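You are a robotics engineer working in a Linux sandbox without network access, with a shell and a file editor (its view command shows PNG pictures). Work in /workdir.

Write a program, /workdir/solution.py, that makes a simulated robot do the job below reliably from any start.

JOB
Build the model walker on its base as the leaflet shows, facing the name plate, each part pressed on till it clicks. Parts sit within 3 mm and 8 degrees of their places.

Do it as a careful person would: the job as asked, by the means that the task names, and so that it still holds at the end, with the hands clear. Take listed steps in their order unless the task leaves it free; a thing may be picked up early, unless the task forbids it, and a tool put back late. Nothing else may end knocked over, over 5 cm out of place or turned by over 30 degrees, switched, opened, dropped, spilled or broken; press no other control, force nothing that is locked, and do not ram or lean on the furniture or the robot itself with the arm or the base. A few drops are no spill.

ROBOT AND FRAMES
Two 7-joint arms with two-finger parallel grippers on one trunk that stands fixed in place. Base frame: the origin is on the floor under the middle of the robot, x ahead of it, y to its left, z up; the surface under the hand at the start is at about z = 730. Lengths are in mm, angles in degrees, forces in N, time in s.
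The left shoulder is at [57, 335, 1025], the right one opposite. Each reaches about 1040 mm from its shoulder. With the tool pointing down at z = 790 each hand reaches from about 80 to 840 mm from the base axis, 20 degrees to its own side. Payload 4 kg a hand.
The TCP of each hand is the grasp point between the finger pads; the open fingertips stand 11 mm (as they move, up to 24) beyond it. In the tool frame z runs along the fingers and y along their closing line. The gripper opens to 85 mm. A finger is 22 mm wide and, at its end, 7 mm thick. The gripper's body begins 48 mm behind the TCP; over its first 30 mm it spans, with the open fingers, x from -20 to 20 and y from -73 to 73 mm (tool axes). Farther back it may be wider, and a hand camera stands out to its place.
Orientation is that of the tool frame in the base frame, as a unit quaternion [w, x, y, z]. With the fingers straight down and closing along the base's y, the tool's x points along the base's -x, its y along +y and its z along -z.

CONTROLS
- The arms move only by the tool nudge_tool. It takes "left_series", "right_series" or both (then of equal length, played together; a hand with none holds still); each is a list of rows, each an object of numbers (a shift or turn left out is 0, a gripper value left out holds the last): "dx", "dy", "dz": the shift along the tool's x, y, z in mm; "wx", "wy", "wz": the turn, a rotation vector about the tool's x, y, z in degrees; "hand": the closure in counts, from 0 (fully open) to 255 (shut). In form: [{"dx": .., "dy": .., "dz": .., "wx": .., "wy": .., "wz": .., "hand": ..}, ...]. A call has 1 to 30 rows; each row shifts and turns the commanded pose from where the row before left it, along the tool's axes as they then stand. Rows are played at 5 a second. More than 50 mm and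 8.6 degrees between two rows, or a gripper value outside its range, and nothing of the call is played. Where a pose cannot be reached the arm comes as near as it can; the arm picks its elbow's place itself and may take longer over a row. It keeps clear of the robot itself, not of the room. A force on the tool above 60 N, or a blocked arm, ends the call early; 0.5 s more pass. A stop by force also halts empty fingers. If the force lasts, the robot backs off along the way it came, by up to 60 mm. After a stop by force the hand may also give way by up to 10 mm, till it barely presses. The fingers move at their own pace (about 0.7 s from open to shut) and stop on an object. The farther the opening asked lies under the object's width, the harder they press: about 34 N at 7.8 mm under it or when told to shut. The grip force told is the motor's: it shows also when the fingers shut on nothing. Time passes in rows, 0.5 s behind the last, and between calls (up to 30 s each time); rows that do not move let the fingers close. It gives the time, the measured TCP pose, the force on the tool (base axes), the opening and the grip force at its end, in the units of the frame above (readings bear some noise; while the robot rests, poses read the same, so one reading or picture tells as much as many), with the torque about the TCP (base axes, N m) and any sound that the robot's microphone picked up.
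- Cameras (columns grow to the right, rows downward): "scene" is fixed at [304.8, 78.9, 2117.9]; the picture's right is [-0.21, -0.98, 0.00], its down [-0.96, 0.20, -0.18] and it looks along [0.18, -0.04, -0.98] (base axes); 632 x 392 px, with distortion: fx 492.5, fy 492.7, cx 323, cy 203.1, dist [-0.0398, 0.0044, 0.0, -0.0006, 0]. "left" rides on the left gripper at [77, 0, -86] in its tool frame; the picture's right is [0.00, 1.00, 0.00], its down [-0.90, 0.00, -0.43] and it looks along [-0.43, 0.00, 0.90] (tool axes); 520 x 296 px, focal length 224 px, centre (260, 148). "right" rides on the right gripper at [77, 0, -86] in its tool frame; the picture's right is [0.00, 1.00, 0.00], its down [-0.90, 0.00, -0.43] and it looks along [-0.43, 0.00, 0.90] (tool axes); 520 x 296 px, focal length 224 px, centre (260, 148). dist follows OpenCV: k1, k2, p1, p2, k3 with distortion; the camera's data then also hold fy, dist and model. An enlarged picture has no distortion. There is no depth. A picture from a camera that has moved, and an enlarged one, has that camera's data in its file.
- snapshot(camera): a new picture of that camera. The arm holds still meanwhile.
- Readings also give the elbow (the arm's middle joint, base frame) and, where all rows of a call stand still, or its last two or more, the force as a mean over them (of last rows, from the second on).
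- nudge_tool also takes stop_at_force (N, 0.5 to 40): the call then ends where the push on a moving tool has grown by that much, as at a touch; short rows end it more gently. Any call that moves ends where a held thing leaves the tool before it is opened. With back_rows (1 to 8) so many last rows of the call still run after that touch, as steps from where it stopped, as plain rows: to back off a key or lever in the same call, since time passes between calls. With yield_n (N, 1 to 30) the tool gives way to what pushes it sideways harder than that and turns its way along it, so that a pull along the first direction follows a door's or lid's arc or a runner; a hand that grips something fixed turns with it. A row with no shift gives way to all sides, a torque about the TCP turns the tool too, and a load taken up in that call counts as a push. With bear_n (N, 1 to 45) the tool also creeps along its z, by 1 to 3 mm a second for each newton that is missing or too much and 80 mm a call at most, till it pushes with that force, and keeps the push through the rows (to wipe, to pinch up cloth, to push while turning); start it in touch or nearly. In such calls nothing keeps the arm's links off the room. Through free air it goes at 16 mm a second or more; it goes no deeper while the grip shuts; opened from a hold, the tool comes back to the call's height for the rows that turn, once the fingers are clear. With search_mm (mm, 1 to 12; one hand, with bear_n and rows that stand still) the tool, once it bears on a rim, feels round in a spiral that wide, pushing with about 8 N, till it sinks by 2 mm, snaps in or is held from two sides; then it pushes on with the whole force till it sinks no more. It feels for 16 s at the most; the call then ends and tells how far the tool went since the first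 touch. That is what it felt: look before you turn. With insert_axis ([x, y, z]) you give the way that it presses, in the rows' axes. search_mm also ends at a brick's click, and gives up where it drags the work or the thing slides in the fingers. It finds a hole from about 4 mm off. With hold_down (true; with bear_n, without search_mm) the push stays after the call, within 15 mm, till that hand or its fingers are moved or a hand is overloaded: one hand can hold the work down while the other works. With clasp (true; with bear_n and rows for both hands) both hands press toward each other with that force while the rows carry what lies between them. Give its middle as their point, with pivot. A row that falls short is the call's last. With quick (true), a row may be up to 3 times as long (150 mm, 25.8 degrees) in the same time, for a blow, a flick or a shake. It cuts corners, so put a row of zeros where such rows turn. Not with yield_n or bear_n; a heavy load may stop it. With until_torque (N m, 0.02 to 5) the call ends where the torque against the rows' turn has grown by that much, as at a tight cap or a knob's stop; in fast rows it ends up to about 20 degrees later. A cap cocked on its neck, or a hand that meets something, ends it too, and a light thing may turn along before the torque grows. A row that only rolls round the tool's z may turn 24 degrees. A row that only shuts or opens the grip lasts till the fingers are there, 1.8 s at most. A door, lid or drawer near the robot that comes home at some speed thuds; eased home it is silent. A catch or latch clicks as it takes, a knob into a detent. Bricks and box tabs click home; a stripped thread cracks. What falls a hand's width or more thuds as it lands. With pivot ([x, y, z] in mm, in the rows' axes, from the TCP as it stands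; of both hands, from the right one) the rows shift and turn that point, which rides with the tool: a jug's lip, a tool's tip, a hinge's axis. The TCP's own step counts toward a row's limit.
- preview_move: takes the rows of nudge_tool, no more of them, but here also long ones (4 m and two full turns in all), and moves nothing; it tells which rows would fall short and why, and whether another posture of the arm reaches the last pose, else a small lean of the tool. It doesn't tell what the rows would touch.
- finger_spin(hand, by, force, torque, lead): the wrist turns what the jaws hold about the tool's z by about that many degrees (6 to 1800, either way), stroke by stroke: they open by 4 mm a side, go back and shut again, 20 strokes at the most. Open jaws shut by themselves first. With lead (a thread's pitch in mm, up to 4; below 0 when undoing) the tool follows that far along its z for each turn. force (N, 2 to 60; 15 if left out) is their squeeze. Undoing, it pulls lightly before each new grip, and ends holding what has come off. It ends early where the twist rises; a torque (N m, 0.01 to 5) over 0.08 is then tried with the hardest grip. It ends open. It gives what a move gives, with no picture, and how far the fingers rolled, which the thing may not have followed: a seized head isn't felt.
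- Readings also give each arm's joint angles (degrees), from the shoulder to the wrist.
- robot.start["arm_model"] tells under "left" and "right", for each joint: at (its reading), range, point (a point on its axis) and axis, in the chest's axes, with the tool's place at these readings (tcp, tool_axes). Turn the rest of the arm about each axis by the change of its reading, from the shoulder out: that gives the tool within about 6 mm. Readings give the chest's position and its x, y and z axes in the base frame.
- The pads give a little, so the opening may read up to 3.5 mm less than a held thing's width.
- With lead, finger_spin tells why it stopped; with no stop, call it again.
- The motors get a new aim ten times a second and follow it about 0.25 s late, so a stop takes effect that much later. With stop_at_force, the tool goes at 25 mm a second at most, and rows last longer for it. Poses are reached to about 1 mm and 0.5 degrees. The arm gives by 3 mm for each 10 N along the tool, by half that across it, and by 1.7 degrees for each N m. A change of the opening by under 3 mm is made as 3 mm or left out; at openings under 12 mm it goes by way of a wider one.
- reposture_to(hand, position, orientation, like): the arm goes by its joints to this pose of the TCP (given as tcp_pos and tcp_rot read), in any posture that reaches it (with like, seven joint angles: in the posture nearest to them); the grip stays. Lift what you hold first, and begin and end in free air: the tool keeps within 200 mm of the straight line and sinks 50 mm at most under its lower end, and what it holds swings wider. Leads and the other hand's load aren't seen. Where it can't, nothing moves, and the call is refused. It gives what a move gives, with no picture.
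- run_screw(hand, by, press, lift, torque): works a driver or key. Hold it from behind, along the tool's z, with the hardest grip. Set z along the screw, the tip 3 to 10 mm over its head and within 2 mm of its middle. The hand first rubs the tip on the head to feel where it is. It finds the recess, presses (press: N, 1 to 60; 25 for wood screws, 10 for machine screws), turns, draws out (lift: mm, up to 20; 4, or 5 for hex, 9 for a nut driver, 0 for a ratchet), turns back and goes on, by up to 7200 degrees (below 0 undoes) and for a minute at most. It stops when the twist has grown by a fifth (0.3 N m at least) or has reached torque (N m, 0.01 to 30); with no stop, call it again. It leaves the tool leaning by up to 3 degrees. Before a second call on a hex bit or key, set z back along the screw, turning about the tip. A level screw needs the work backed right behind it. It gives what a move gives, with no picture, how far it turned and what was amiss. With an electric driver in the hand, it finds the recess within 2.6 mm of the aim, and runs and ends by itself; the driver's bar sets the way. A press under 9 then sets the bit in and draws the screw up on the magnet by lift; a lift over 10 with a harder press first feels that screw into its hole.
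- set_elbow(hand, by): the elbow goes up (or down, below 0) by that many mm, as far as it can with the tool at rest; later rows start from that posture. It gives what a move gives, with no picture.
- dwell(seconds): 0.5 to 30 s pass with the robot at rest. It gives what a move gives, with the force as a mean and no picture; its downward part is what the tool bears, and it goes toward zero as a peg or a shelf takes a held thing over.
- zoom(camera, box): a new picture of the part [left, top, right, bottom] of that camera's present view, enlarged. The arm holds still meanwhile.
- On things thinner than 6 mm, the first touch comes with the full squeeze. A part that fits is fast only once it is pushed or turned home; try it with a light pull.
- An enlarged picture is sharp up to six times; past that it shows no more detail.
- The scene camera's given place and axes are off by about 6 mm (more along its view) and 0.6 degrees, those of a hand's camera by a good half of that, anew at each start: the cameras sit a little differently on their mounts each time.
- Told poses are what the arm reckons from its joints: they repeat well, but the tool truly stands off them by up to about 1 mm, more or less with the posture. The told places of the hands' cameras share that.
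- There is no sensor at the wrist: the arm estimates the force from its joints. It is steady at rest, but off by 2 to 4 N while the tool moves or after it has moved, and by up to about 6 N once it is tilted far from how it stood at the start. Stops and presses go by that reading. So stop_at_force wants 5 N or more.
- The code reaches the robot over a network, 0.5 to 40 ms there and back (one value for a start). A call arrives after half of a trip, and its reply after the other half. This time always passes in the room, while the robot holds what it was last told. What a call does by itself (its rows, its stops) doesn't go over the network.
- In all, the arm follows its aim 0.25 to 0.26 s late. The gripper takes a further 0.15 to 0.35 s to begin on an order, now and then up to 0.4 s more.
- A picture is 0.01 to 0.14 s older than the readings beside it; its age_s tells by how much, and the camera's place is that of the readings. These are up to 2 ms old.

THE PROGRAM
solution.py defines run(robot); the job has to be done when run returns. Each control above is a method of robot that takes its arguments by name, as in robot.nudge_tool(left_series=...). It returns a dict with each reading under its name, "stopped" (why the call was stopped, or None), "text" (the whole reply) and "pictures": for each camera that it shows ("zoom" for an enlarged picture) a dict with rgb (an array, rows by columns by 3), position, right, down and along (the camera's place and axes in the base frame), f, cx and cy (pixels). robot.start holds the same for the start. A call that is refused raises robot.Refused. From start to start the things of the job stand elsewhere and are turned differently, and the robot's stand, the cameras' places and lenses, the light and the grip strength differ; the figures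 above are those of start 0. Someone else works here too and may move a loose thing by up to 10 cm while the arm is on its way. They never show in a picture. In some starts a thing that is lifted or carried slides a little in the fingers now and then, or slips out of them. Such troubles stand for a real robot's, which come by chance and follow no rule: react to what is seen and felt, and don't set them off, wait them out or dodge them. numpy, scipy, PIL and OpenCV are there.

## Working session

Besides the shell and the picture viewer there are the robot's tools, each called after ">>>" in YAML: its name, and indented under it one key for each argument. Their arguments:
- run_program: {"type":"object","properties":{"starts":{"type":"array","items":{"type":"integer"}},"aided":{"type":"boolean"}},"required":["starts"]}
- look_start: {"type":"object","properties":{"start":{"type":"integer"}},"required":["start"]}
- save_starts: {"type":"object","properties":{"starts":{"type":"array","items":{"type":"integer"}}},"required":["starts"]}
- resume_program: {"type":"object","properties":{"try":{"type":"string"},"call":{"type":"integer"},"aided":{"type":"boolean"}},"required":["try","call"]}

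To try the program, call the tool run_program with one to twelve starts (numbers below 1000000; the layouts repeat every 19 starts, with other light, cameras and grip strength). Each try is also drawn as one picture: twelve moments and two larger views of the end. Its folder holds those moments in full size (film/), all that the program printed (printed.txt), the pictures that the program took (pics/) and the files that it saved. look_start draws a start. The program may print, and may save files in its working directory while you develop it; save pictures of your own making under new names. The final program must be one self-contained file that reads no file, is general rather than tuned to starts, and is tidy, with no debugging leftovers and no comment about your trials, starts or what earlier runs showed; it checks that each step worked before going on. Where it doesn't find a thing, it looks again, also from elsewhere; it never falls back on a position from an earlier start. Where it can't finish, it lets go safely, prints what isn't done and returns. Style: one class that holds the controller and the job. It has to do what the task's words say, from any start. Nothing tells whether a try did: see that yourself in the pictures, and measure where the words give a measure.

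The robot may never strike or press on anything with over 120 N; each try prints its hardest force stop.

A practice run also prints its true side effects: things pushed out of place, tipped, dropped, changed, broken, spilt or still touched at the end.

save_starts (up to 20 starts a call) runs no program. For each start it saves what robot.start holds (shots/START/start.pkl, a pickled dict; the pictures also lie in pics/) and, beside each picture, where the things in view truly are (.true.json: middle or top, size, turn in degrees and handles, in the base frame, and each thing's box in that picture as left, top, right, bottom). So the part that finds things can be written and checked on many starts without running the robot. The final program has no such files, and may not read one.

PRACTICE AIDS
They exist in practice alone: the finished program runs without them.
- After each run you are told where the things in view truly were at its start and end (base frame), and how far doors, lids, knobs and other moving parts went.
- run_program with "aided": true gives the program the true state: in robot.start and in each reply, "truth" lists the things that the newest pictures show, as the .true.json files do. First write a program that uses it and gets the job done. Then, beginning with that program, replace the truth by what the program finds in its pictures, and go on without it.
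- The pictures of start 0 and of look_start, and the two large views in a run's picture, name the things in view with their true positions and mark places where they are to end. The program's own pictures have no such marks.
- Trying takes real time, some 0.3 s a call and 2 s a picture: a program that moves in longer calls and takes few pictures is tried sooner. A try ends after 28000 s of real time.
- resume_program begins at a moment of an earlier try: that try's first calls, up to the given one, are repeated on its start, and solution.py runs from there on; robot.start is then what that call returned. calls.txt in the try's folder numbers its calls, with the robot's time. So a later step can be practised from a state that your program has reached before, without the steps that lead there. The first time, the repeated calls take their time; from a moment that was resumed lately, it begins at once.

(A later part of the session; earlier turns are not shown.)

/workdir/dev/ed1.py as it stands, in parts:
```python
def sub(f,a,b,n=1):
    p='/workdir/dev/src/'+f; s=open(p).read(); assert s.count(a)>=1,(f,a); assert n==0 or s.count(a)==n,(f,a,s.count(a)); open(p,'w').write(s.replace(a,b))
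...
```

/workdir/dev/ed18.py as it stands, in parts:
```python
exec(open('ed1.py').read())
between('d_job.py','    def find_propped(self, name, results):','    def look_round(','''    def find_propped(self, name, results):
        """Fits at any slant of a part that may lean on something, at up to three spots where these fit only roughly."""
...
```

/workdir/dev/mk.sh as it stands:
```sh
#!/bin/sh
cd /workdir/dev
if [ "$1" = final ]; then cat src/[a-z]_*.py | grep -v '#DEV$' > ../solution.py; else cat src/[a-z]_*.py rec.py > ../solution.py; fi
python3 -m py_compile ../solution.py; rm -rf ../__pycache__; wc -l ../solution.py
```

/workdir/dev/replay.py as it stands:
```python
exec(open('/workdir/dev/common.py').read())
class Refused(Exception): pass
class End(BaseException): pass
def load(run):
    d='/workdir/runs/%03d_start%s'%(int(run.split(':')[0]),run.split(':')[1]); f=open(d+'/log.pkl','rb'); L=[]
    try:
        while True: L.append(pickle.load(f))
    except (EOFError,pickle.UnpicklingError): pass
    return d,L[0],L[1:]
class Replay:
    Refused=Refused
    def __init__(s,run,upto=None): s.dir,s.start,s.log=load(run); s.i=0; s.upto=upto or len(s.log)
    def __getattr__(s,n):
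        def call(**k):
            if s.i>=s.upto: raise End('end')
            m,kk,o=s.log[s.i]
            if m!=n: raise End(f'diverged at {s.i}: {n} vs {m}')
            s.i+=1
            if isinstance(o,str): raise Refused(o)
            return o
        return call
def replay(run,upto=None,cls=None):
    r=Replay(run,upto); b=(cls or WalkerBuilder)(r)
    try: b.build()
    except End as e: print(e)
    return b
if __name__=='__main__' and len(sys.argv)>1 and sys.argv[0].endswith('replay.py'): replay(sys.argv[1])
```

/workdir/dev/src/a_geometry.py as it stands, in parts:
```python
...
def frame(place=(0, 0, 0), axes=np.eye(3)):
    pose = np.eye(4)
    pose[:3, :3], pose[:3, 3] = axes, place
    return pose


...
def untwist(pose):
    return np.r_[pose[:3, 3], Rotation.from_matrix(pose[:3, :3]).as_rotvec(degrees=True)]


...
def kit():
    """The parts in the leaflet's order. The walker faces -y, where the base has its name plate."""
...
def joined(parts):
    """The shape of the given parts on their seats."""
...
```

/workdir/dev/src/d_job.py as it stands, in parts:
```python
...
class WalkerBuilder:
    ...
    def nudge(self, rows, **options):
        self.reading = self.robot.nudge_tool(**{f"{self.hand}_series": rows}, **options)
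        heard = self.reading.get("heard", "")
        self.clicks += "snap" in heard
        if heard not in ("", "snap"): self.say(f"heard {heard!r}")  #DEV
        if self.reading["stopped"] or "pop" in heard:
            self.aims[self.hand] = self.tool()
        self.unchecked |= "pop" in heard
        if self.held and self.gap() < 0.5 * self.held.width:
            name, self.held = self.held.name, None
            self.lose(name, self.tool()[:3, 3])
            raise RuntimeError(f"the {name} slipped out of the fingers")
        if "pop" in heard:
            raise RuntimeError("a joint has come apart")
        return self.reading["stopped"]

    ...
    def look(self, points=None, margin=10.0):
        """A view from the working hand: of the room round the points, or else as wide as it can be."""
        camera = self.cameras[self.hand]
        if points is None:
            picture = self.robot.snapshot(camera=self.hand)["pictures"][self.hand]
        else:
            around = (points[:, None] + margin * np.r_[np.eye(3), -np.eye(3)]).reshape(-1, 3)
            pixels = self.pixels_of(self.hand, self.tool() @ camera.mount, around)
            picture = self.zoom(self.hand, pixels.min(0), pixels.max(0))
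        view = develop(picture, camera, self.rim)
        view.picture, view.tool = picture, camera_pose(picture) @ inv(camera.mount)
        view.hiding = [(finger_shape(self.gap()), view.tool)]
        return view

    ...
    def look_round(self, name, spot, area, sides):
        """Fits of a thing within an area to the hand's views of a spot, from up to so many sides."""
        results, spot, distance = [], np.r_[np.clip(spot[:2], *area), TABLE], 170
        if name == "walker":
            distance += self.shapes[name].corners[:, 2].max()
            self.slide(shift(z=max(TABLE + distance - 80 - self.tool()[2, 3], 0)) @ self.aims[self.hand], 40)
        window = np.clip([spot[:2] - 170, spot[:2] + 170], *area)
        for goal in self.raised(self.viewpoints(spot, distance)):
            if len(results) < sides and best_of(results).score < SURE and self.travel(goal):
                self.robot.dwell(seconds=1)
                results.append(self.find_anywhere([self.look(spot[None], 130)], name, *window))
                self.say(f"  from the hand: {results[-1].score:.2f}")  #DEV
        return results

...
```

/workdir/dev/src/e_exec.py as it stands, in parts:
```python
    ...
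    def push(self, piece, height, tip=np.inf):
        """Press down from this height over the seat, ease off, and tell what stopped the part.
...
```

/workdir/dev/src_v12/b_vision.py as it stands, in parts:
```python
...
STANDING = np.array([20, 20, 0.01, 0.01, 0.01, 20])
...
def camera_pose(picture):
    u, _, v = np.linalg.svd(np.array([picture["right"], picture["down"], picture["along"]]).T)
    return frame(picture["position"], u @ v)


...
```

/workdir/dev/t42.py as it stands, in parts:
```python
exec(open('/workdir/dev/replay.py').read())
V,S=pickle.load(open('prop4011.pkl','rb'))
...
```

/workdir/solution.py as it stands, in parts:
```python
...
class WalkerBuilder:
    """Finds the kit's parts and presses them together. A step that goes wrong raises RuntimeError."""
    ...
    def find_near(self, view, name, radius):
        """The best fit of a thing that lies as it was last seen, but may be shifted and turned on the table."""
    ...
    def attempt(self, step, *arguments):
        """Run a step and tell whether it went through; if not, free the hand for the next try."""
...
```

```bash
cd /workdir/dev; cat <<E | OMP_NUM_THREADS=1 python3 judge.py
4012 606,83,741,72 612,59,784,71 603,106,784,72 608,83,827,72 604,85,856,72 608,40,843,72 631,120,843,73 608,84,883,73
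4013 455,-120,741,74 461,-144,784,74 451,-97,784,74 456,-120,827,74 452,-118,856,74 457,-163,843,75 478,-82,843,75 456,-119,883,75
4014 676,-18,741,-174 695,-3,784,-176 656,-30,784,-175 675,-16,826,-175 676,-21,855,-173 715,1,843,-173 633,-11,843,-174 675,-17,882,-174
4015 610,111,741,-99 601,134,784,-99 617,89,784,-99 609,112,827,-100 613,111,856,-98 602,155,843,-98 592,73,843,-100 609,112,883,-100
4016 579,2,741,-77 562,20,784,-75 593,-15,784,-78 577,3,827,-78 581,4,856,-78 556,41,843,-77 576,-40,843,-79 578,3,883,-78
4017 593,96,741,-58 571,107,784,-58 612,83,784,-59 592,95,827,-59 596,97,856,-58 560,124,843,-58 606,54,843,-57 593,96,883,-59
4018 650,1,741,90 663,-20,784,91 640,22,784,88 651,0,827,90 647,0,856,89 664,-42,843,89 662,42,843,91 651,0,883,90
4019 678,185,741,-127 681,210,784,-128 674,163,784,-127 677,187,827,-128 680,185,856,-125 690,229,843,-126 645,159,843,-126 677,187,883,-126
E
cat ../runs/044*/say.txt | grep -c "dropped at"; cat ../runs/044*/say.txt | grep "propped" | cut -c1-80; grep -h "camera is off" ../runs/04[04]*/say.txt | awk '{printf "%s ",$NF}'; echo; awk '$1<=150' ../runs/044_start4019/say.txt | grep -v leaflet | cut -c1-120 | head; awk '$1<=150' ../runs/040_start4008/say.txt | grep "camera is" | cut -c1-120; tail -22 ../runs/044_start4019/say.txt | grep -v square | cut -c1-110
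```

```text
4012 max 1.8 mm (claw arm) 1 deg | [0.5 0.5 0.8 1.4 1.8 0.9 1.8]
4013 max 1.7 mm (torso) 1 deg | [0.8 0.4 1.  1.7 1.5 1.  1.4]
4014 max 1.3 mm (claw arm) 2 deg | [0.7 0.6 1.  0.9 1.3 0.7 1. ]
4015 max 1.7 mm (lamp arm) 1 deg | [0.7 0.6 1.2 1.  0.3 1.7 1. ]
4016 max 1.8 mm (lamp arm) 2 deg | [0.7 1.4 1.5 1.6 1.5 1.8 1.3]
4017 max 1.7 mm (claw arm) 1 deg | [0.4 1.1 0.7 1.2 1.7 1.  1.1]
4018 max 1.4 mm (hip) 2 deg | [0.4 0.5 1.4 1.4 1.2 1.  1.1]
4019 max 2.3 mm (claw arm) 2 deg | [0.9 1.1 1.1 1.5 2.3 2.  1.5]
mean [[-0.2, 0.2, 0.4, -0.1], [-0.3, -0.3, 0.4, -0.6], [-0.3, 0.3, 0.4, -0.6], [-0.1, 0.5, 0.4, 0.2], [0.3, 0.1, 0.2, 0.4], [-0.5, 0.4, 0.2, 0.2], [-0.0, -0.0, 0.4, 0.0]]
53
 453.2 s    propped at [626.  19.]: 1.05 > 1.24
0.45 0.61 0.67 0.74 0.73 0.76 0.60 0.47 0.45 0.63 0.55 0.68 0.67 0.75 0.38 0.41 0.29 0.68 0.71 0.73 0.70 0.69 0.60 0.66 0.67 0.70 0.75 0.76 0.78 0.67 0.62 0.77 0.73 0.53 0.66 0.59 0.66 0.64 0.52 0.72 0.25 0.64 0.61 
  49.0 s  left camera is off by [ 4.7 -1.   6.4  0.   0.4 -0.9], edges agree 0.72
  80.1 s  right camera is off by [ 1.8 -1.6  1.9 -0.2 -0.3  0.1], edges agree 0.25
  80.1 s  trouble: the views of the base do not agree
 127.2 s  left camera is off by [ 6.  -1.4  6.1 -0.1  0.1 -1. ], edges agree 0.64
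  54.6 s  left camera is off by [-2.1 -2.2 -0.8 -0.   1.  -0.4], edges agree 0.29
 112.3 s  left camera is off by [ 1.4 -2.3 -0.4 -0.1  0.2  0.1], edges agree 0.68
1067.7 s    footing 0.63 plate 52 changed [ 0.1 -0.3 -0. ]
1067.7 s      head 0.70 [-1.   0.2 -0.1  1.   0.3  0.8] misfit 0.9
1067.7 s      lamp arm 0.85 [-0.9  1.3  0.1 -0.2  0.1  0.2] misfit 1.7
1067.7 s      claw arm 0.73 [-1.  -1.4 -0.5  0.1 -0.7  0.7] misfit 1.9
1075.5 s    footing 0.66 plate 66 changed [ 2.5  2.3 -0.3]
1075.5 s      head 0.73 [-0.9 -1.6 -0.1  1.6  0.1  0.3] misfit 2.4
1075.5 s      lamp arm 0.74 [-1.1 -0.6  0.3  0.6 -0.4  0.1] misfit 1.4
1075.5 s      claw arm 0.58 [-1.5 -2.5 -0.7  0.9 -1.   0.3] misfit 3.2
1078.9 s    footing 0.74 plate 66 changed [-3.6 -0.3 -0.8]
1078.9 s      head 0.64 [ 1.8 -1.6  0.1  3.5 -1.   0.8] misfit 3.2
1078.9 s      lamp arm 0.66 [ 0.3  0.2 -0.1  0.7  0.   0.5] misfit 0.7
1078.9 s      claw arm 0.66 [-0.2 -3.7 -0.2  0.7 -0.3  1.5] misfit 3.9
1082.4 s    footing 0.75 plate 54 changed [ 0.3 -2.8  1.1]
1082.4 s      head 0.70 [ 0.3  0.3 -0.   0.1  0.8  0.5] misfit 0.7
1082.4 s      lamp arm 0.70 [ 0.4  1.4 -0.3 -0.5  0.6  0.4] misfit 1.6
1082.4 s      claw arm 0.77 [ 0.2 -1.1 -0.2 -0.1 -0.4  0.4] misfit 1.2
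1086.0 s    footing 0.69 plate 61 changed [2.2 0.4 0.3]
1086.0 s      head 0.71 [-1.8 -0.1 -0.   1.6 -0.9  0.5] misfit 2.2
1086.0 s      lamp arm 0.72 [-1.4  0.9  0.1 -0.4 -0.1  0.1] misfit 1.8
1086.0 s      claw arm 0.73 [-1.8 -1.4 -0.3  0.4 -0.5  1. ] misfit 2.4
1089.1 s  the walker is built
```

```bash
cd /workdir/dev; cat > t43.py <<'E'
exec(open('/workdir/dev/replay.py').read())
import copy
_fit=fit; CAL=[]
def fit(views,shape,pose,spread,axes=np.eye(4),others=(),reaches=(4,2,1),mount=None):
    if mount is None: return _fit(views,shape,pose,spread,axes,others,reaches)
    CAL.append((RUN,[Record(**vars(v)) for v in views],pose))
    return _fit(views,shape,pose,spread,axes,others,reaches,mount)
class B(WalkerBuilder):
    def say(s,t): pass
    def advance(s,n): raise End('')
for RUN in sys.argv[2:]: replay(RUN,None,B)
for _,views,_ in CAL:
    for v in views: v.picture={k:x for k,x in v.picture.items() if k!='rgb'}
pickle.dump(CAL,open(sys.argv[1],'wb')); print(len(CAL))
E
(OMP_NUM_THREADS=1 python3 t43.py cal1.pkl 044:4019 040:4008 040:4000 040:4003 | tail -1 &  OMP_NUM_THREADS=1 python3 t43.py cal2.pkl 040:4004 040:4007 040:4001 044:4018 044:4015| tail -1; wait)
cat > t44.py <<'E'
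exec(open('/workdir/dev/replay.py').read())
base=joined([kit()['base']])
CAL=pickle.load(open('cal1.pkl','rb'))+pickle.load(open('cal2.pkl','rb'))
for run,V,pose in CAL:
    views=[Record(**vars(v)) for v in V]
    p,a=fit(views,base,pose,STANDING,reaches=(9,5,3,1.5,1),mount=(4,4,4,.5,.5,.5))
    c=untwist(inv(V[0].pose)@views[0].pose)
    each=[fit([v],base,p,np.full(6,1e-3),reaches=(1,))[1] for v in views]
    free=[fit([v],base,p,STANDING) for v in views]
    print(run,'%.2f'%a,c.round(1),'each',np.round(each,2),'free',np.round([f[1] for f in free],2),[ (f[0]-p)[:2,3].round(1).tolist() for f in free])
E
OMP_NUM_THREADS=1 python3 t44.py
```

```text
10
11
044:4019 0.72 [ 4.7 -1.   6.4  0.   0.4 -0.9] each [0.72 0.74 0.74 0.75] free [0.76 0.78 0.75 0.76] [[-0.3, 0.0], [0.2, 0.2], [-0.0, -0.1], [0.1, -0.1]]
044:4019 0.25 [ 1.8 -1.6  1.9 -0.2 -0.3  0.1] each [0.77 0.74 0.67 0.24] free [0.79 0.78 0.79 0.73] [[0.1, -0.1], [-0.2, -0.2], [0.0, 0.4], [2.0, -0.8]]
044:4019 0.64 [ 1.3 -0.4 -0.2 -0.1 -0.3 -0.1] each [0.64 0.76 0.7  0.64] free [0.75 0.79 0.74 0.75] [[-0.1, -0.4], [-0.0, 0.2], [-0.1, -0.2], [0.2, 0.4]]
044:4019 0.61 [ 0.3 -1.9  2.3 -0.3  0.  -0.2] each [0.71 0.74 0.66 0.61] free [0.77 0.76 0.77 0.75] [[0.0, 0.4], [-0.0, -0.2], [0.2, 0.4], [-0.1, -0.5]]
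040:4008 0.29 [-2.1 -2.2 -0.8 -0.   1.  -0.4] each [0.71 0.7  0.5  0.29] free [0.76 0.78 0.75 0.74] [[-0.3, -0.2], [0.2, 0.3], [0.1, -0.7], [-0.5, 2.3]]
040:4008 0.68 [ 1.4 -2.3 -0.4 -0.1  0.2  0.1] each [0.75 0.81 0.75 0.68] free [0.79 0.81 0.76 0.76] [[0.0, 0.3], [0.1, 0.0], [0.1, -0.1], [-0.3, -0.1]]
040:4008 0.71 [-0.2 -3.9 -0.5 -0.2 -0.1 -0. ] each [0.82 0.72 0.71 0.75] free [0.82 0.72 0.75 0.78] [[0.0, -0.0], [0.1, 0.0], [-0.1, -0.2], [-0.0, 0.2]]
040:4000 0.45 [-2.  -3.3 -2.  -0.5  0.5 -0.4] each [0.56 0.76 0.77 0.44] free [0.77 0.81 0.77 0.65] [[-0.7, -0.0], [0.1, 0.2], [0.0, 0.0], [0.6, -0.5]]
040:4000 0.61 [ 2.6  1.  -1.5 -0.3  0.1  0.8] each [0.6  0.69 0.82 0.68] free [0.8  0.76 0.83 0.72] [[0.1, -0.6], [-0.3, 0.1], [-0.0, 0.1], [0.2, 0.1]]
040:4003 0.60 [-7.1  1.6 -0.4 -0.5  0.5 -0.1] each [0.68 0.77 0.75 0.6 ] free [0.73 0.78 0.77 0.76] [[-0.3, 0.3], [0.1, 0.1], [0.1, 0.0], [-0.1, -0.6]]
040:4003 0.47 [ 3.5  1.8 -2.  -0.  -0.6  0.7] each [0.49 0.79 0.77 0.46] free [0.75 0.79 0.81 0.73] [[0.8, -0.4], [-0.1, 0.0], [-0.0, -0.2], [-0.3, 0.9]]
040:4004 0.45 [-0.1  0.5 -3.4 -0.  -0.2 -0.2] each [0.58 0.69 0.75 0.45] free [0.76 0.77 0.78 0.77] [[0.6, 0.0], [-0.1, -0.3], [-0.2, 0.0], [-0.2, 0.9]]
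040:4004 0.63 [ 1.5 -2.3  1.7 -0.1 -0.1 -0.1] each [0.63 0.77 0.77 0.67] free [0.79 0.8  0.77 0.74] [[0.5, 0.4], [-0.1, -0.2], [0.1, -0.0], [-0.3, 0.1]]
040:4007 0.38 [ 2.7  0.1  3.  -0.1  0.1  0.2] each [0.74 0.39 0.37 0.68] free [0.77 0.75 0.65 0.73] [[0.2, -0.0], [0.1, -1.1], [-0.7, 0.4], [0.1, 0.2]]
040:4007 0.41 [-0.3 -2.5 -0.8  0.   0.  -1.2] each [0.41 0.64 0.68 0.67] free [0.71 0.74 0.73 0.68] [[0.1, 1.9], [-0.0, -0.5], [0.0, 0.3], [-0.1, -0.2]]
040:4001 0.67 [-0.6 -0.6  3.4 -0.1  0.1 -0.5] each [0.79 0.73 0.67 0.79] free [0.82 0.76 0.67 0.79] [[-0.2, -0.1], [0.1, 0.2], [0.0, -0.1], [0.1, -0.1]]
040:4001 0.74 [ 1.7 -3.6 -2.8  0.4  0.3 -0.3] each [0.8  0.75 0.73 0.76] free [0.8  0.77 0.74 0.77] [[0.0, 0.0], [0.1, -0.1], [-0.1, 0.0], [0.0, 0.1]]
044:4018 0.64 [-1.8  1.   3.8  0.2 -0.3 -0.1] each [0.77 0.81 0.64 0.78] free [0.78 0.81 0.65 0.79] [[0.1, -0.1], [-0.0, -0.0], [-0.1, -0.1], [0.0, 0.1]]
044:4018 0.52 [ 0.5 -2.  -0.1  0.1 -0.4  0.2] each [0.81 0.8  0.51 0.78] free [0.82 0.82 0.64 0.79] [[-0.1, 0.0], [0.1, -0.1], [-0.5, 0.2], [0.1, 0.0]]
044:4015 0.77 [-4.4  0.2 -4.6 -0.2 -0.1  0.3] each [0.77 0.81 0.78 0.77] free [0.77 0.82 0.8  0.78] [[-0.0, 0.0], [0.0, 0.1], [0.1, -0.2], [-0.1, 0.0]]
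044:4015 0.73 [-0.9 -1.6  3.5 -0.3  0.3  0. ] each [0.73 0.75 0.76 0.79] free [0.76 0.76 0.77 0.79] [[0.2, 0.0], [-0.0, -0.1], [-0.1, -0.0], [-0.0, 0.1]]
```

```bash
cd /workdir/dev; cat > t45.py <<'E'
exec(open('/workdir/dev/replay.py').read())
def T(o,h):
    w,*x=o[h+'_tcp_rot']; return frame(o[h+'_tcp_pos'],Rotation.from_quat([*x,w]).as_matrix())
for run in ('044:4019','040:4008','040:4007'):
    d,st,L=load(run); print(run)
    for i,(n,k,o) in enumerate(L):
        if isinstance(o,dict) and o.get('time_s',0)>(125 if run!='040:4007' else 95): break
        if n=='zoom' and k['camera']!='scene':
            h=k['camera']; j=max(j for j in range(i) if L[j][0]=='nudge_tool'); a=L[j][2]; p=o['pictures']['zoom']
            mount=inv(T(st,h))@camera_pose(st['pictures'][h])
            print(' ',h[0],a['time_s'],len(L[j][1][h+'_series']),p.get('age_s'),'moved since',(camera_pose(p)-T(a,h)@mount)[:3,3].round(1),np.round(a[h+'_joint angles']).astype(int), [x for x in o if 'time' in x])
E
OMP_NUM_THREADS=1 python3 t45.py
```

```text
044:4019
  l 37.2 21 0.095 moved since [-0.4  0.2 -0.1] [-20  59 -64  88  69  56 132] ['1.59 times; it has an f, cx and cy of its own']
  l 41.2 12 0.128 moved since [-0.3  0.2  0.4] [-15  52 -49  88  56  46  48] ['1.80 times; it has an f, cx and cy of its own']
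  l 45.1 12 0.104 moved since [-0.6  0.1  0.5] [ -6  45 -31  89  38  37 -29] ['1.86 times; it has an f, cx and cy of its own']
  l 49.0 12 0.097 moved since [-0.3  0.  -0.1] [  7  41  -8  90  11  32 -98] ['1.95 times; it has an f, cx and cy of its own']
  r 68.2 22 0.1 moved since [ 0.  -0.1 -0.1] [  46   52   11   75  -22   23 -164] ['1.95 times; it has an f, cx and cy of its own']
  r 72.3 12 0.119 moved since [-0.3 -0.9 -0.3] [ 38  52  -4  75   8  22 -96] ['1.90 times; it has an f, cx and cy of its own']
  r 76.3 12 0.125 moved since [ 0.3 -0.7  0.1] [ 28  54 -23  75  42  26 -31] ['2.02 times; it has an f, cx and cy of its own']
  r 80.1 12 0.104 moved since [ 0.5 -0.3  0.6] [ 20  59 -41  74  65  34  46] ['1.89 times; it has an f, cx and cy of its own']
  l 115.1 21 0.096 moved since [ 0.2 -0.1  0.7] [-20  58 -63  88  69  56 132] ['1.59 times; it has an f, cx and cy of its own']
  l 119.3 12 0.121 moved since [-0.1  0.3  0.2] [-15  52 -50  88  57  46  48] ['1.86 times; it has an f, cx and cy of its own']
  l 123.2 12 0.124 moved since [-0.8  0.2  0.1] [ -6  45 -31  89  38  37 -29] ['1.87 times; it has an f, cx and cy of its own']
040:4008
  l 41.7 23 0.092 moved since [0.1 0.1 0.4] [ -4  61 -62  86  75  52 130] ['1.74 times; it has an f, cx and cy of its own']
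  l 46.1 12 0.076 moved since [0.  0.8 0.2] [  0  55 -51  86  66  43  43] ['1.95 times; it has an f, cx and cy of its own']
  l 50.3 12 0.097 moved since [ 0.2  0.7 -0. ] [  7  49 -35  87  49  34 -37] ['1.96 times; it has an f, cx and cy of its own']
  l 54.6 12 0.098 moved since [0.2 0.3 0. ] [  19   44  -13   87   21   27 -107] ['2.06 times; it has an f, cx and cy of its own']
  l 99.3 23 0.092 moved since [-0.   0.3  0.4] [ -4  61 -63  86  76  52 130] ['1.74 times; it has an f, cx and cy of its own']
  l 103.9 12 0.072 moved since [0.3 0.4 0.1] [  0  55 -52  86  66  44  43] ['1.93 times; it has an f, cx and cy of its own']
  l 108.1 12 0.093 moved since [ 0.1  0.3 -0.2] [  8  49 -34  87  47  34 -36] ['1.95 times; it has an f, cx and cy of its own']
  l 112.3 12 0.094 moved since [0.  0.3 0.1] [  19   44  -13   87   21   27 -106] ['2.04 times; it has an f, cx and cy of its own']
040:4007
  r 37.6 22 0.128 moved since [ 0.2 -0.  -0.5] [ -8  60 -64  87  73  55 131] ['1.65 times; it has an f, cx and cy of its own']
  r 47.0 4 0.109 moved since [ 0.4 -0.4 -0.2] [  17   43  -12   88   16   30 -103] ['1.90 times; it has an f, cx and cy of its own']
  r 51.2 12 0.116 moved since [ 0.9 -0.3 -0.2] [  4  47 -35  88  44  37 -34] ['1.87 times; it has an f, cx and cy of its own']
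  r 55.4 12 0.1 moved since [ 0.9  0.3 -0.4] [ -4  54 -52  88  62  46  46] ['1.96 times; it has an f, cx and cy of its own']
  l 74.3 23 0.126 moved since [-1.2  0.7 -0.3] [  40   46   11   86  -20   23 -164] ['1.80 times; it has an f, cx and cy of its own']
  l 83.6 4 0.099 moved since [-0.3 -0.2 -0.2] [ 10  54 -44  85  64  37  43] ['1.98 times; it has an f, cx and cy of its own']
  l 88.0 12 0.114 moved since [-0.5  0.  -0. ] [ 19  49 -26  85  43  28 -34] ['1.97 times; it has an f, cx and cy of its own']
  l 92.2 12 0.098 moved since [-0.4 -0.3 -0.2] [ 30  46  -6  86  11  22 -99] ['1.89 times; it has an f, cx and cy of its own']
```

```bash
cd /workdir/dev; ./mk.sh; cat >> ../solution.py <<'E'

_look=WalkerBuilder.look
def _l(self,points=None,margin=10.0):
    if points is None: return _look(self)
    V=[_look(self,points,margin)]
    for s in (.5,.5,1.5):
        self.reading=self.robot.dwell(seconds=s); V.append(_look(self,points,margin))
    p=self.find_near(V[-1],'walker',30).pose
    P=[fit([v],self.shapes['walker'],p,STANDING)[0] for v in V]
    self._out=getattr(self,'_out','')+' | '+' '.join('%.1f'%norm((q-P[-1])[:2,3]) for q in P[:-1])
    return V[-1]
WalkerBuilder.look=_l
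def _b(self):
    self.attempt(self.prepare); print(self._out); print([l[-5:-1] for l in open('say.txt') if 'camera is' in l])
WalkerBuilder.build=_b
E
```

```text
1977 ../solution.py
```

>>> run_program:
  starts: [4007,4019,4008]

```text
start 4007: the program ran to its end; ended at 121 s after 93 calls; force stops 0; side effects: none; picture: runs/045_start4007/film.png
truly, at the start (base frame, mm): model base middle [662.0, -65.0, 741.0], turned -82.0 degrees; bent model leg middle [663.0, 162.0, 740.0], turned -5.0 degrees; straight model leg middle [651.0, 69.0, 740.0], turned 112.0 degrees; model hip block middle [795.0, 1.0, 742.0], turned 39.0 degrees; model torso middle [678.0, -213.0, 755.0], turned -81.0 degrees; claw arm middle [485.0, -20.0, 745.0], turned 90.0 degrees; lamp arm middle [477.0, 169.0, 742.0], turned -23.0 degrees; model head middle [763.0, 93.0, 740.0], turned 54.0 degrees; blue patch lead middle [504.0, 286.0, 733.0]; blue plug middle [596.0, 265.0, 736.0], turned -90.0 degrees; blue plug middle [596.0, 307.0, 736.0], turned -90.0 degrees; yellow patch lead middle [504.0, 378.0, 733.0]; yellow plug middle [596.0, 357.0, 736.0], turned -90.0 degrees; black piano key middle [528.0, -346.0, 744.0], turned -93.0 degrees; yellow plug middle [596.0, 399.0, 736.0], turned -90.0 degrees; a piano key middle [509.0, -398.0, 738.0], turned -92.0 degrees
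truly, at the end (base frame, mm): model base middle [662.0, -65.0, 741.0], turned -82.0 degrees; bent model leg middle [663.0, 162.0, 740.0], turned -5.0 degrees; straight model leg middle [651.0, 69.0, 740.0], turned 112.0 degrees; model hip block middle [795.0, 1.0, 742.0], turned 39.0 degrees; model torso middle [678.0, -213.0, 755.0], turned -81.0 degrees; claw arm middle [485.0, -20.0, 745.0], turned 90.0 degrees; lamp arm middle [477.0, 169.0, 742.0], turned -23.0 degrees; model head middle [763.0, 93.0, 740.0], turned 54.0 degrees; d piano key middle [509.0, -450.0, 738.0], turned -89.0 degrees; high c piano key middle [509.0, -502.0, 738.0], turned -87.0 degrees; a piano key middle [509.0, -398.0, 738.0], turned -92.0 degrees; f piano key middle [509.0, -554.0, 738.0], turned -92.0 degrees; black piano key middle [528.0, -346.0, 744.0], turned -93.0 degrees; low c piano key middle [509.0, -606.0, 738.0], turned -87.0 degrees; black piano key middle [688.0, -331.0, 744.0], turned -93.0 degrees; blue plug middle [596.0, 265.0, 736.0], turned -90.0 degrees
 | 0.2 0.1 0.0 | 0.6 0.1 0.0 | 1.0 0.0 0.0 | 1.0 0.0 0.0 | 0.4 0.1 0.1 | 1.0 0.0 0.0 | 1.2 0.0 0.0 | 1.6 0.0 0.0
['0.61', '0.71']

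start 4019: the program ran to its end; ended at 116 s after 90 calls; force stops 0; side effects: none; picture: runs/045_start4019/film.png
truly, at the start (base frame, mm): model base middle [673.0, 186.0, 741.0], turned -123.0 degrees; bent model leg middle [547.0, -165.0, 740.0], turned -99.0 degrees; straight model leg middle [736.0, 37.0, 740.0], turned -121.0 degrees; model hip block middle [730.0, -76.0, 742.0], turned -179.0 degrees; model torso middle [671.0, -149.0, 755.0], turned -90.0 degrees; claw arm middle [542.0, -32.0, 745.0], turned 116.0 degrees; lamp arm middle [495.0, 109.0, 742.0], turned 85.0 degrees; model head middle [437.0, 209.0, 740.0], turned 132.0 degrees; yellow plug middle [596.0, 407.0, 736.0], turned -90.0 degrees; blue plug middle [596.0, 357.0, 736.0], turned -90.0 degrees; yellow plug middle [596.0, 449.0, 736.0], turned -90.0 degrees; yellow patch lead middle [504.0, 428.0, 733.0]; blue plug middle [596.0, 315.0, 736.0], turned -90.0 degrees; blue patch lead middle [504.0, 336.0, 733.0]; white plug middle [596.0, 499.0, 736.0], turned -90.0 degrees; white patch lead middle [504.0, 521.0, 733.0]
truly, at the end (base frame, mm): model base middle [673.0, 186.0, 741.0], turned -123.0 degrees; bent model leg middle [547.0, -165.0, 740.0], turned -99.0 degrees; straight model leg middle [736.0, 37.0, 740.0], turned -121.0 degrees; model hip block middle [730.0, -76.0, 742.0], turned -179.0 degrees; model torso middle [671.0, -149.0, 755.0], turned -90.0 degrees; lamp arm middle [495.0, 109.0, 742.0], turned 85.0 degrees; model head middle [437.0, 209.0, 740.0], turned 132.0 degrees; blue plug middle [596.0, 315.0, 736.0], turned -90.0 degrees; blue plug middle [596.0, 357.0, 736.0], turned -90.0 degrees; blue patch lead middle [504.0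, 336.0, 733.0]; yellow patch lead middle [504.0, 428.0, 733.0]; white patch lead middle [504.0, 521.0, 733.0]; yellow plug middle [596.0, 407.0, 736.0], turned -90.0 degrees; yellow plug middle [596.0, 449.0, 736.0], turned -90.0 degrees; white plug middle [596.0, 499.0, 736.0], turned -90.0 degrees; white plug middle [596.0, 541.0, 736.0], turned -90.0 degrees
 | 0.1 0.1 0.1 | 0.5 0.0 0.0 | 0.3 0.0 0.1 | 1.1 0.0 0.0 | 0.8 0.1 0.1 | 0.4 0.1 0.0 | 0.1 0.0 0.0 | 0.5 0.1 0.1
['0.74', '0.72']

start 4008: the program ran to its end; ended at 121 s after 88 calls; force stops 0; side effects: none; picture: runs/045_start4008/film.png
truly, at the start (base frame, mm): model base middle [684.0, 6.0, 741.0], turned 16.0 degrees; bent model leg middle [638.0, -190.0, 740.0], turned -92.0 degrees; straight model leg middle [552.0, -72.0, 740.0], turned 125.0 degrees; model hip block middle [536.0, -246.0, 742.0], turned -132.0 degrees; model torso middle [725.0, -226.0, 755.0], turned 125.0 degrees; claw arm middle [816.0, -102.0, 745.0], turned 6.0 degrees; lamp arm middle [478.0, 69.0, 742.0], turned -74.0 degrees; model head middle [573.0, 98.0, 740.0], turned 110.0 degrees; black piano key middle [527.0, -346.0, 744.0], turned -93.0 degrees; a piano key middle [509.0, -398.0, 738.0], turned -92.0 degrees; black piano key middle [687.0, -331.0, 744.0], turned -93.0 degrees; black piano key middle [677.0, -373.0, 744.0], turned -86.0 degrees; blue patch lead middle [504.0, 286.0, 733.0]; blue plug middle [596.0, 265.0, 736.0], turned -90.0 degrees; d piano key middle [509.0, -450.0, 738.0], turned -89.0 degrees; black piano key middle [687.0, -419.0, 744.0], turned -88.0 degrees
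truly, at the end (base frame, mm): model base middle [684.0, 6.0, 741.0], turned 16.0 degrees; bent model leg middle [638.0, -190.0, 740.0], turned -92.0 degrees; straight model leg middle [552.0, -72.0, 740.0], turned 125.0 degrees; model hip block middle [536.0, -246.0, 742.0], turned -132.0 degrees; model torso middle [725.0, -226.0, 755.0], turned 125.0 degrees; claw arm middle [816.0, -102.0, 745.0], turned 6.0 degrees; lamp arm middle [478.0, 69.0, 742.0], turned -74.0 degrees; model head middle [573.0, 98.0, 740.0], turned 110.0 degrees; white patch lead middle [505.0, 471.0, 733.0]; yellow patch lead middle [504.0, 378.0, 733.0]; blue plug middle [596.0, 265.0, 736.0], turned -90.0 degrees; white plug middle [596.0, 491.0, 736.0], turned -90.0 degrees; white plug middle [596.0, 449.0, 736.0], turned -90.0 degrees; model walker leaflet middle [958.0, -65.0, 863.0], turned -87.0 degrees; yellow plug middle [596.0, 399.0, 736.0], turned -90.0 degrees; yellow plug middle [596.0, 357.0, 736.0], turned -90.0 degrees
 | 0.1 0.0 0.0 | 0.0 0.0 0.0 | 0.5 0.0 0.0 | 0.4 0.0 0.0 | 0.1 0.0 0.0 | 0.2 0.0 0.0 | 0.2 0.1 0.1 | 0.6 0.0 0.0
['0.71', '0.71']
```

```bash
cd /workdir/dev; cp -r src src_v13; cat > ed19.py <<'E'
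exec(open('ed1.py').read())
sub('d_job.py','''        self.reading = self.robot.nudge_tool(**{f"{self.hand}_series": rows}, **options)
        heard = self.reading.get("heard", "")
''','''        return self.heed(self.robot.nudge_tool(**{f"{self.hand}_series": rows}, **options))

    def heed(self, reading):
        """Take in what the robot tells after a call, and return why that was stopped, if it was."""
        self.reading, heard = reading, reading.get("heard", "")
''')
sub('d_job.py','''        """A view from the working hand: of the room round the points, or else as wide as it can be."""
''','''        """A view from the working hand once it is at rest: of the room round the points, or as wide as it can be."""
        self.heed(self.robot.dwell(seconds=0.5))
''')
sub('d_job.py','''                self.robot.dwell(seconds=1)
''','')
E
python3 ed19.py; ./mk.sh; awk 'length>120 && !/#DEV/' src/*.py; OMP_NUM_THREADS=1 python3 - <<'E'
exec(open('/workdir/dev/replay.py').read())
d,st,L=load('045:4007'); print([sorted(o) for n,k,o in L if n=='dwell'][0])
E
cat > stats.sh <<'E'
#!/bin/sh
for r in "$@"; do cat ../runs/${r}_*/say.txt | awk -v r=$r '/push.* tip$/{t++} /push.* click$/{c++} /push.* (jam|miss)$/{j++} /truing up/{u++} /trouble/{b++} END{print r,"click",c,"tip",t,"jam/miss",j,"truing",u,"trouble",b}'; done
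E
chmod +x stats.sh; ./stats.sh 034 040 044
```

```text
1980 ../solution.py
['chest axes', 'chest position', 'left_elbow', 'left_finger_gap', 'left_gripper_force', 'left_joint angles', 'left_mean force', 'left_moment', 'left_tcp_pos', 'left_tcp_rot', 'left_wrist_force', 'pictures', 'right_elbow', 'right_finger_gap', 'right_gripper_force', 'right_joint angles', 'right_mean force', 'right_moment', 'right_tcp_pos', 'right_tcp_rot', 'right_wrist_force', 'stopped', 'text', 'time_s']
034 click 82 tip 25 jam/miss  truing 4 trouble 11
040 click 78 tip 64 jam/miss  truing 8 trouble 16
044 click 56 tip 42 jam/miss  truing 4 trouble 62
```

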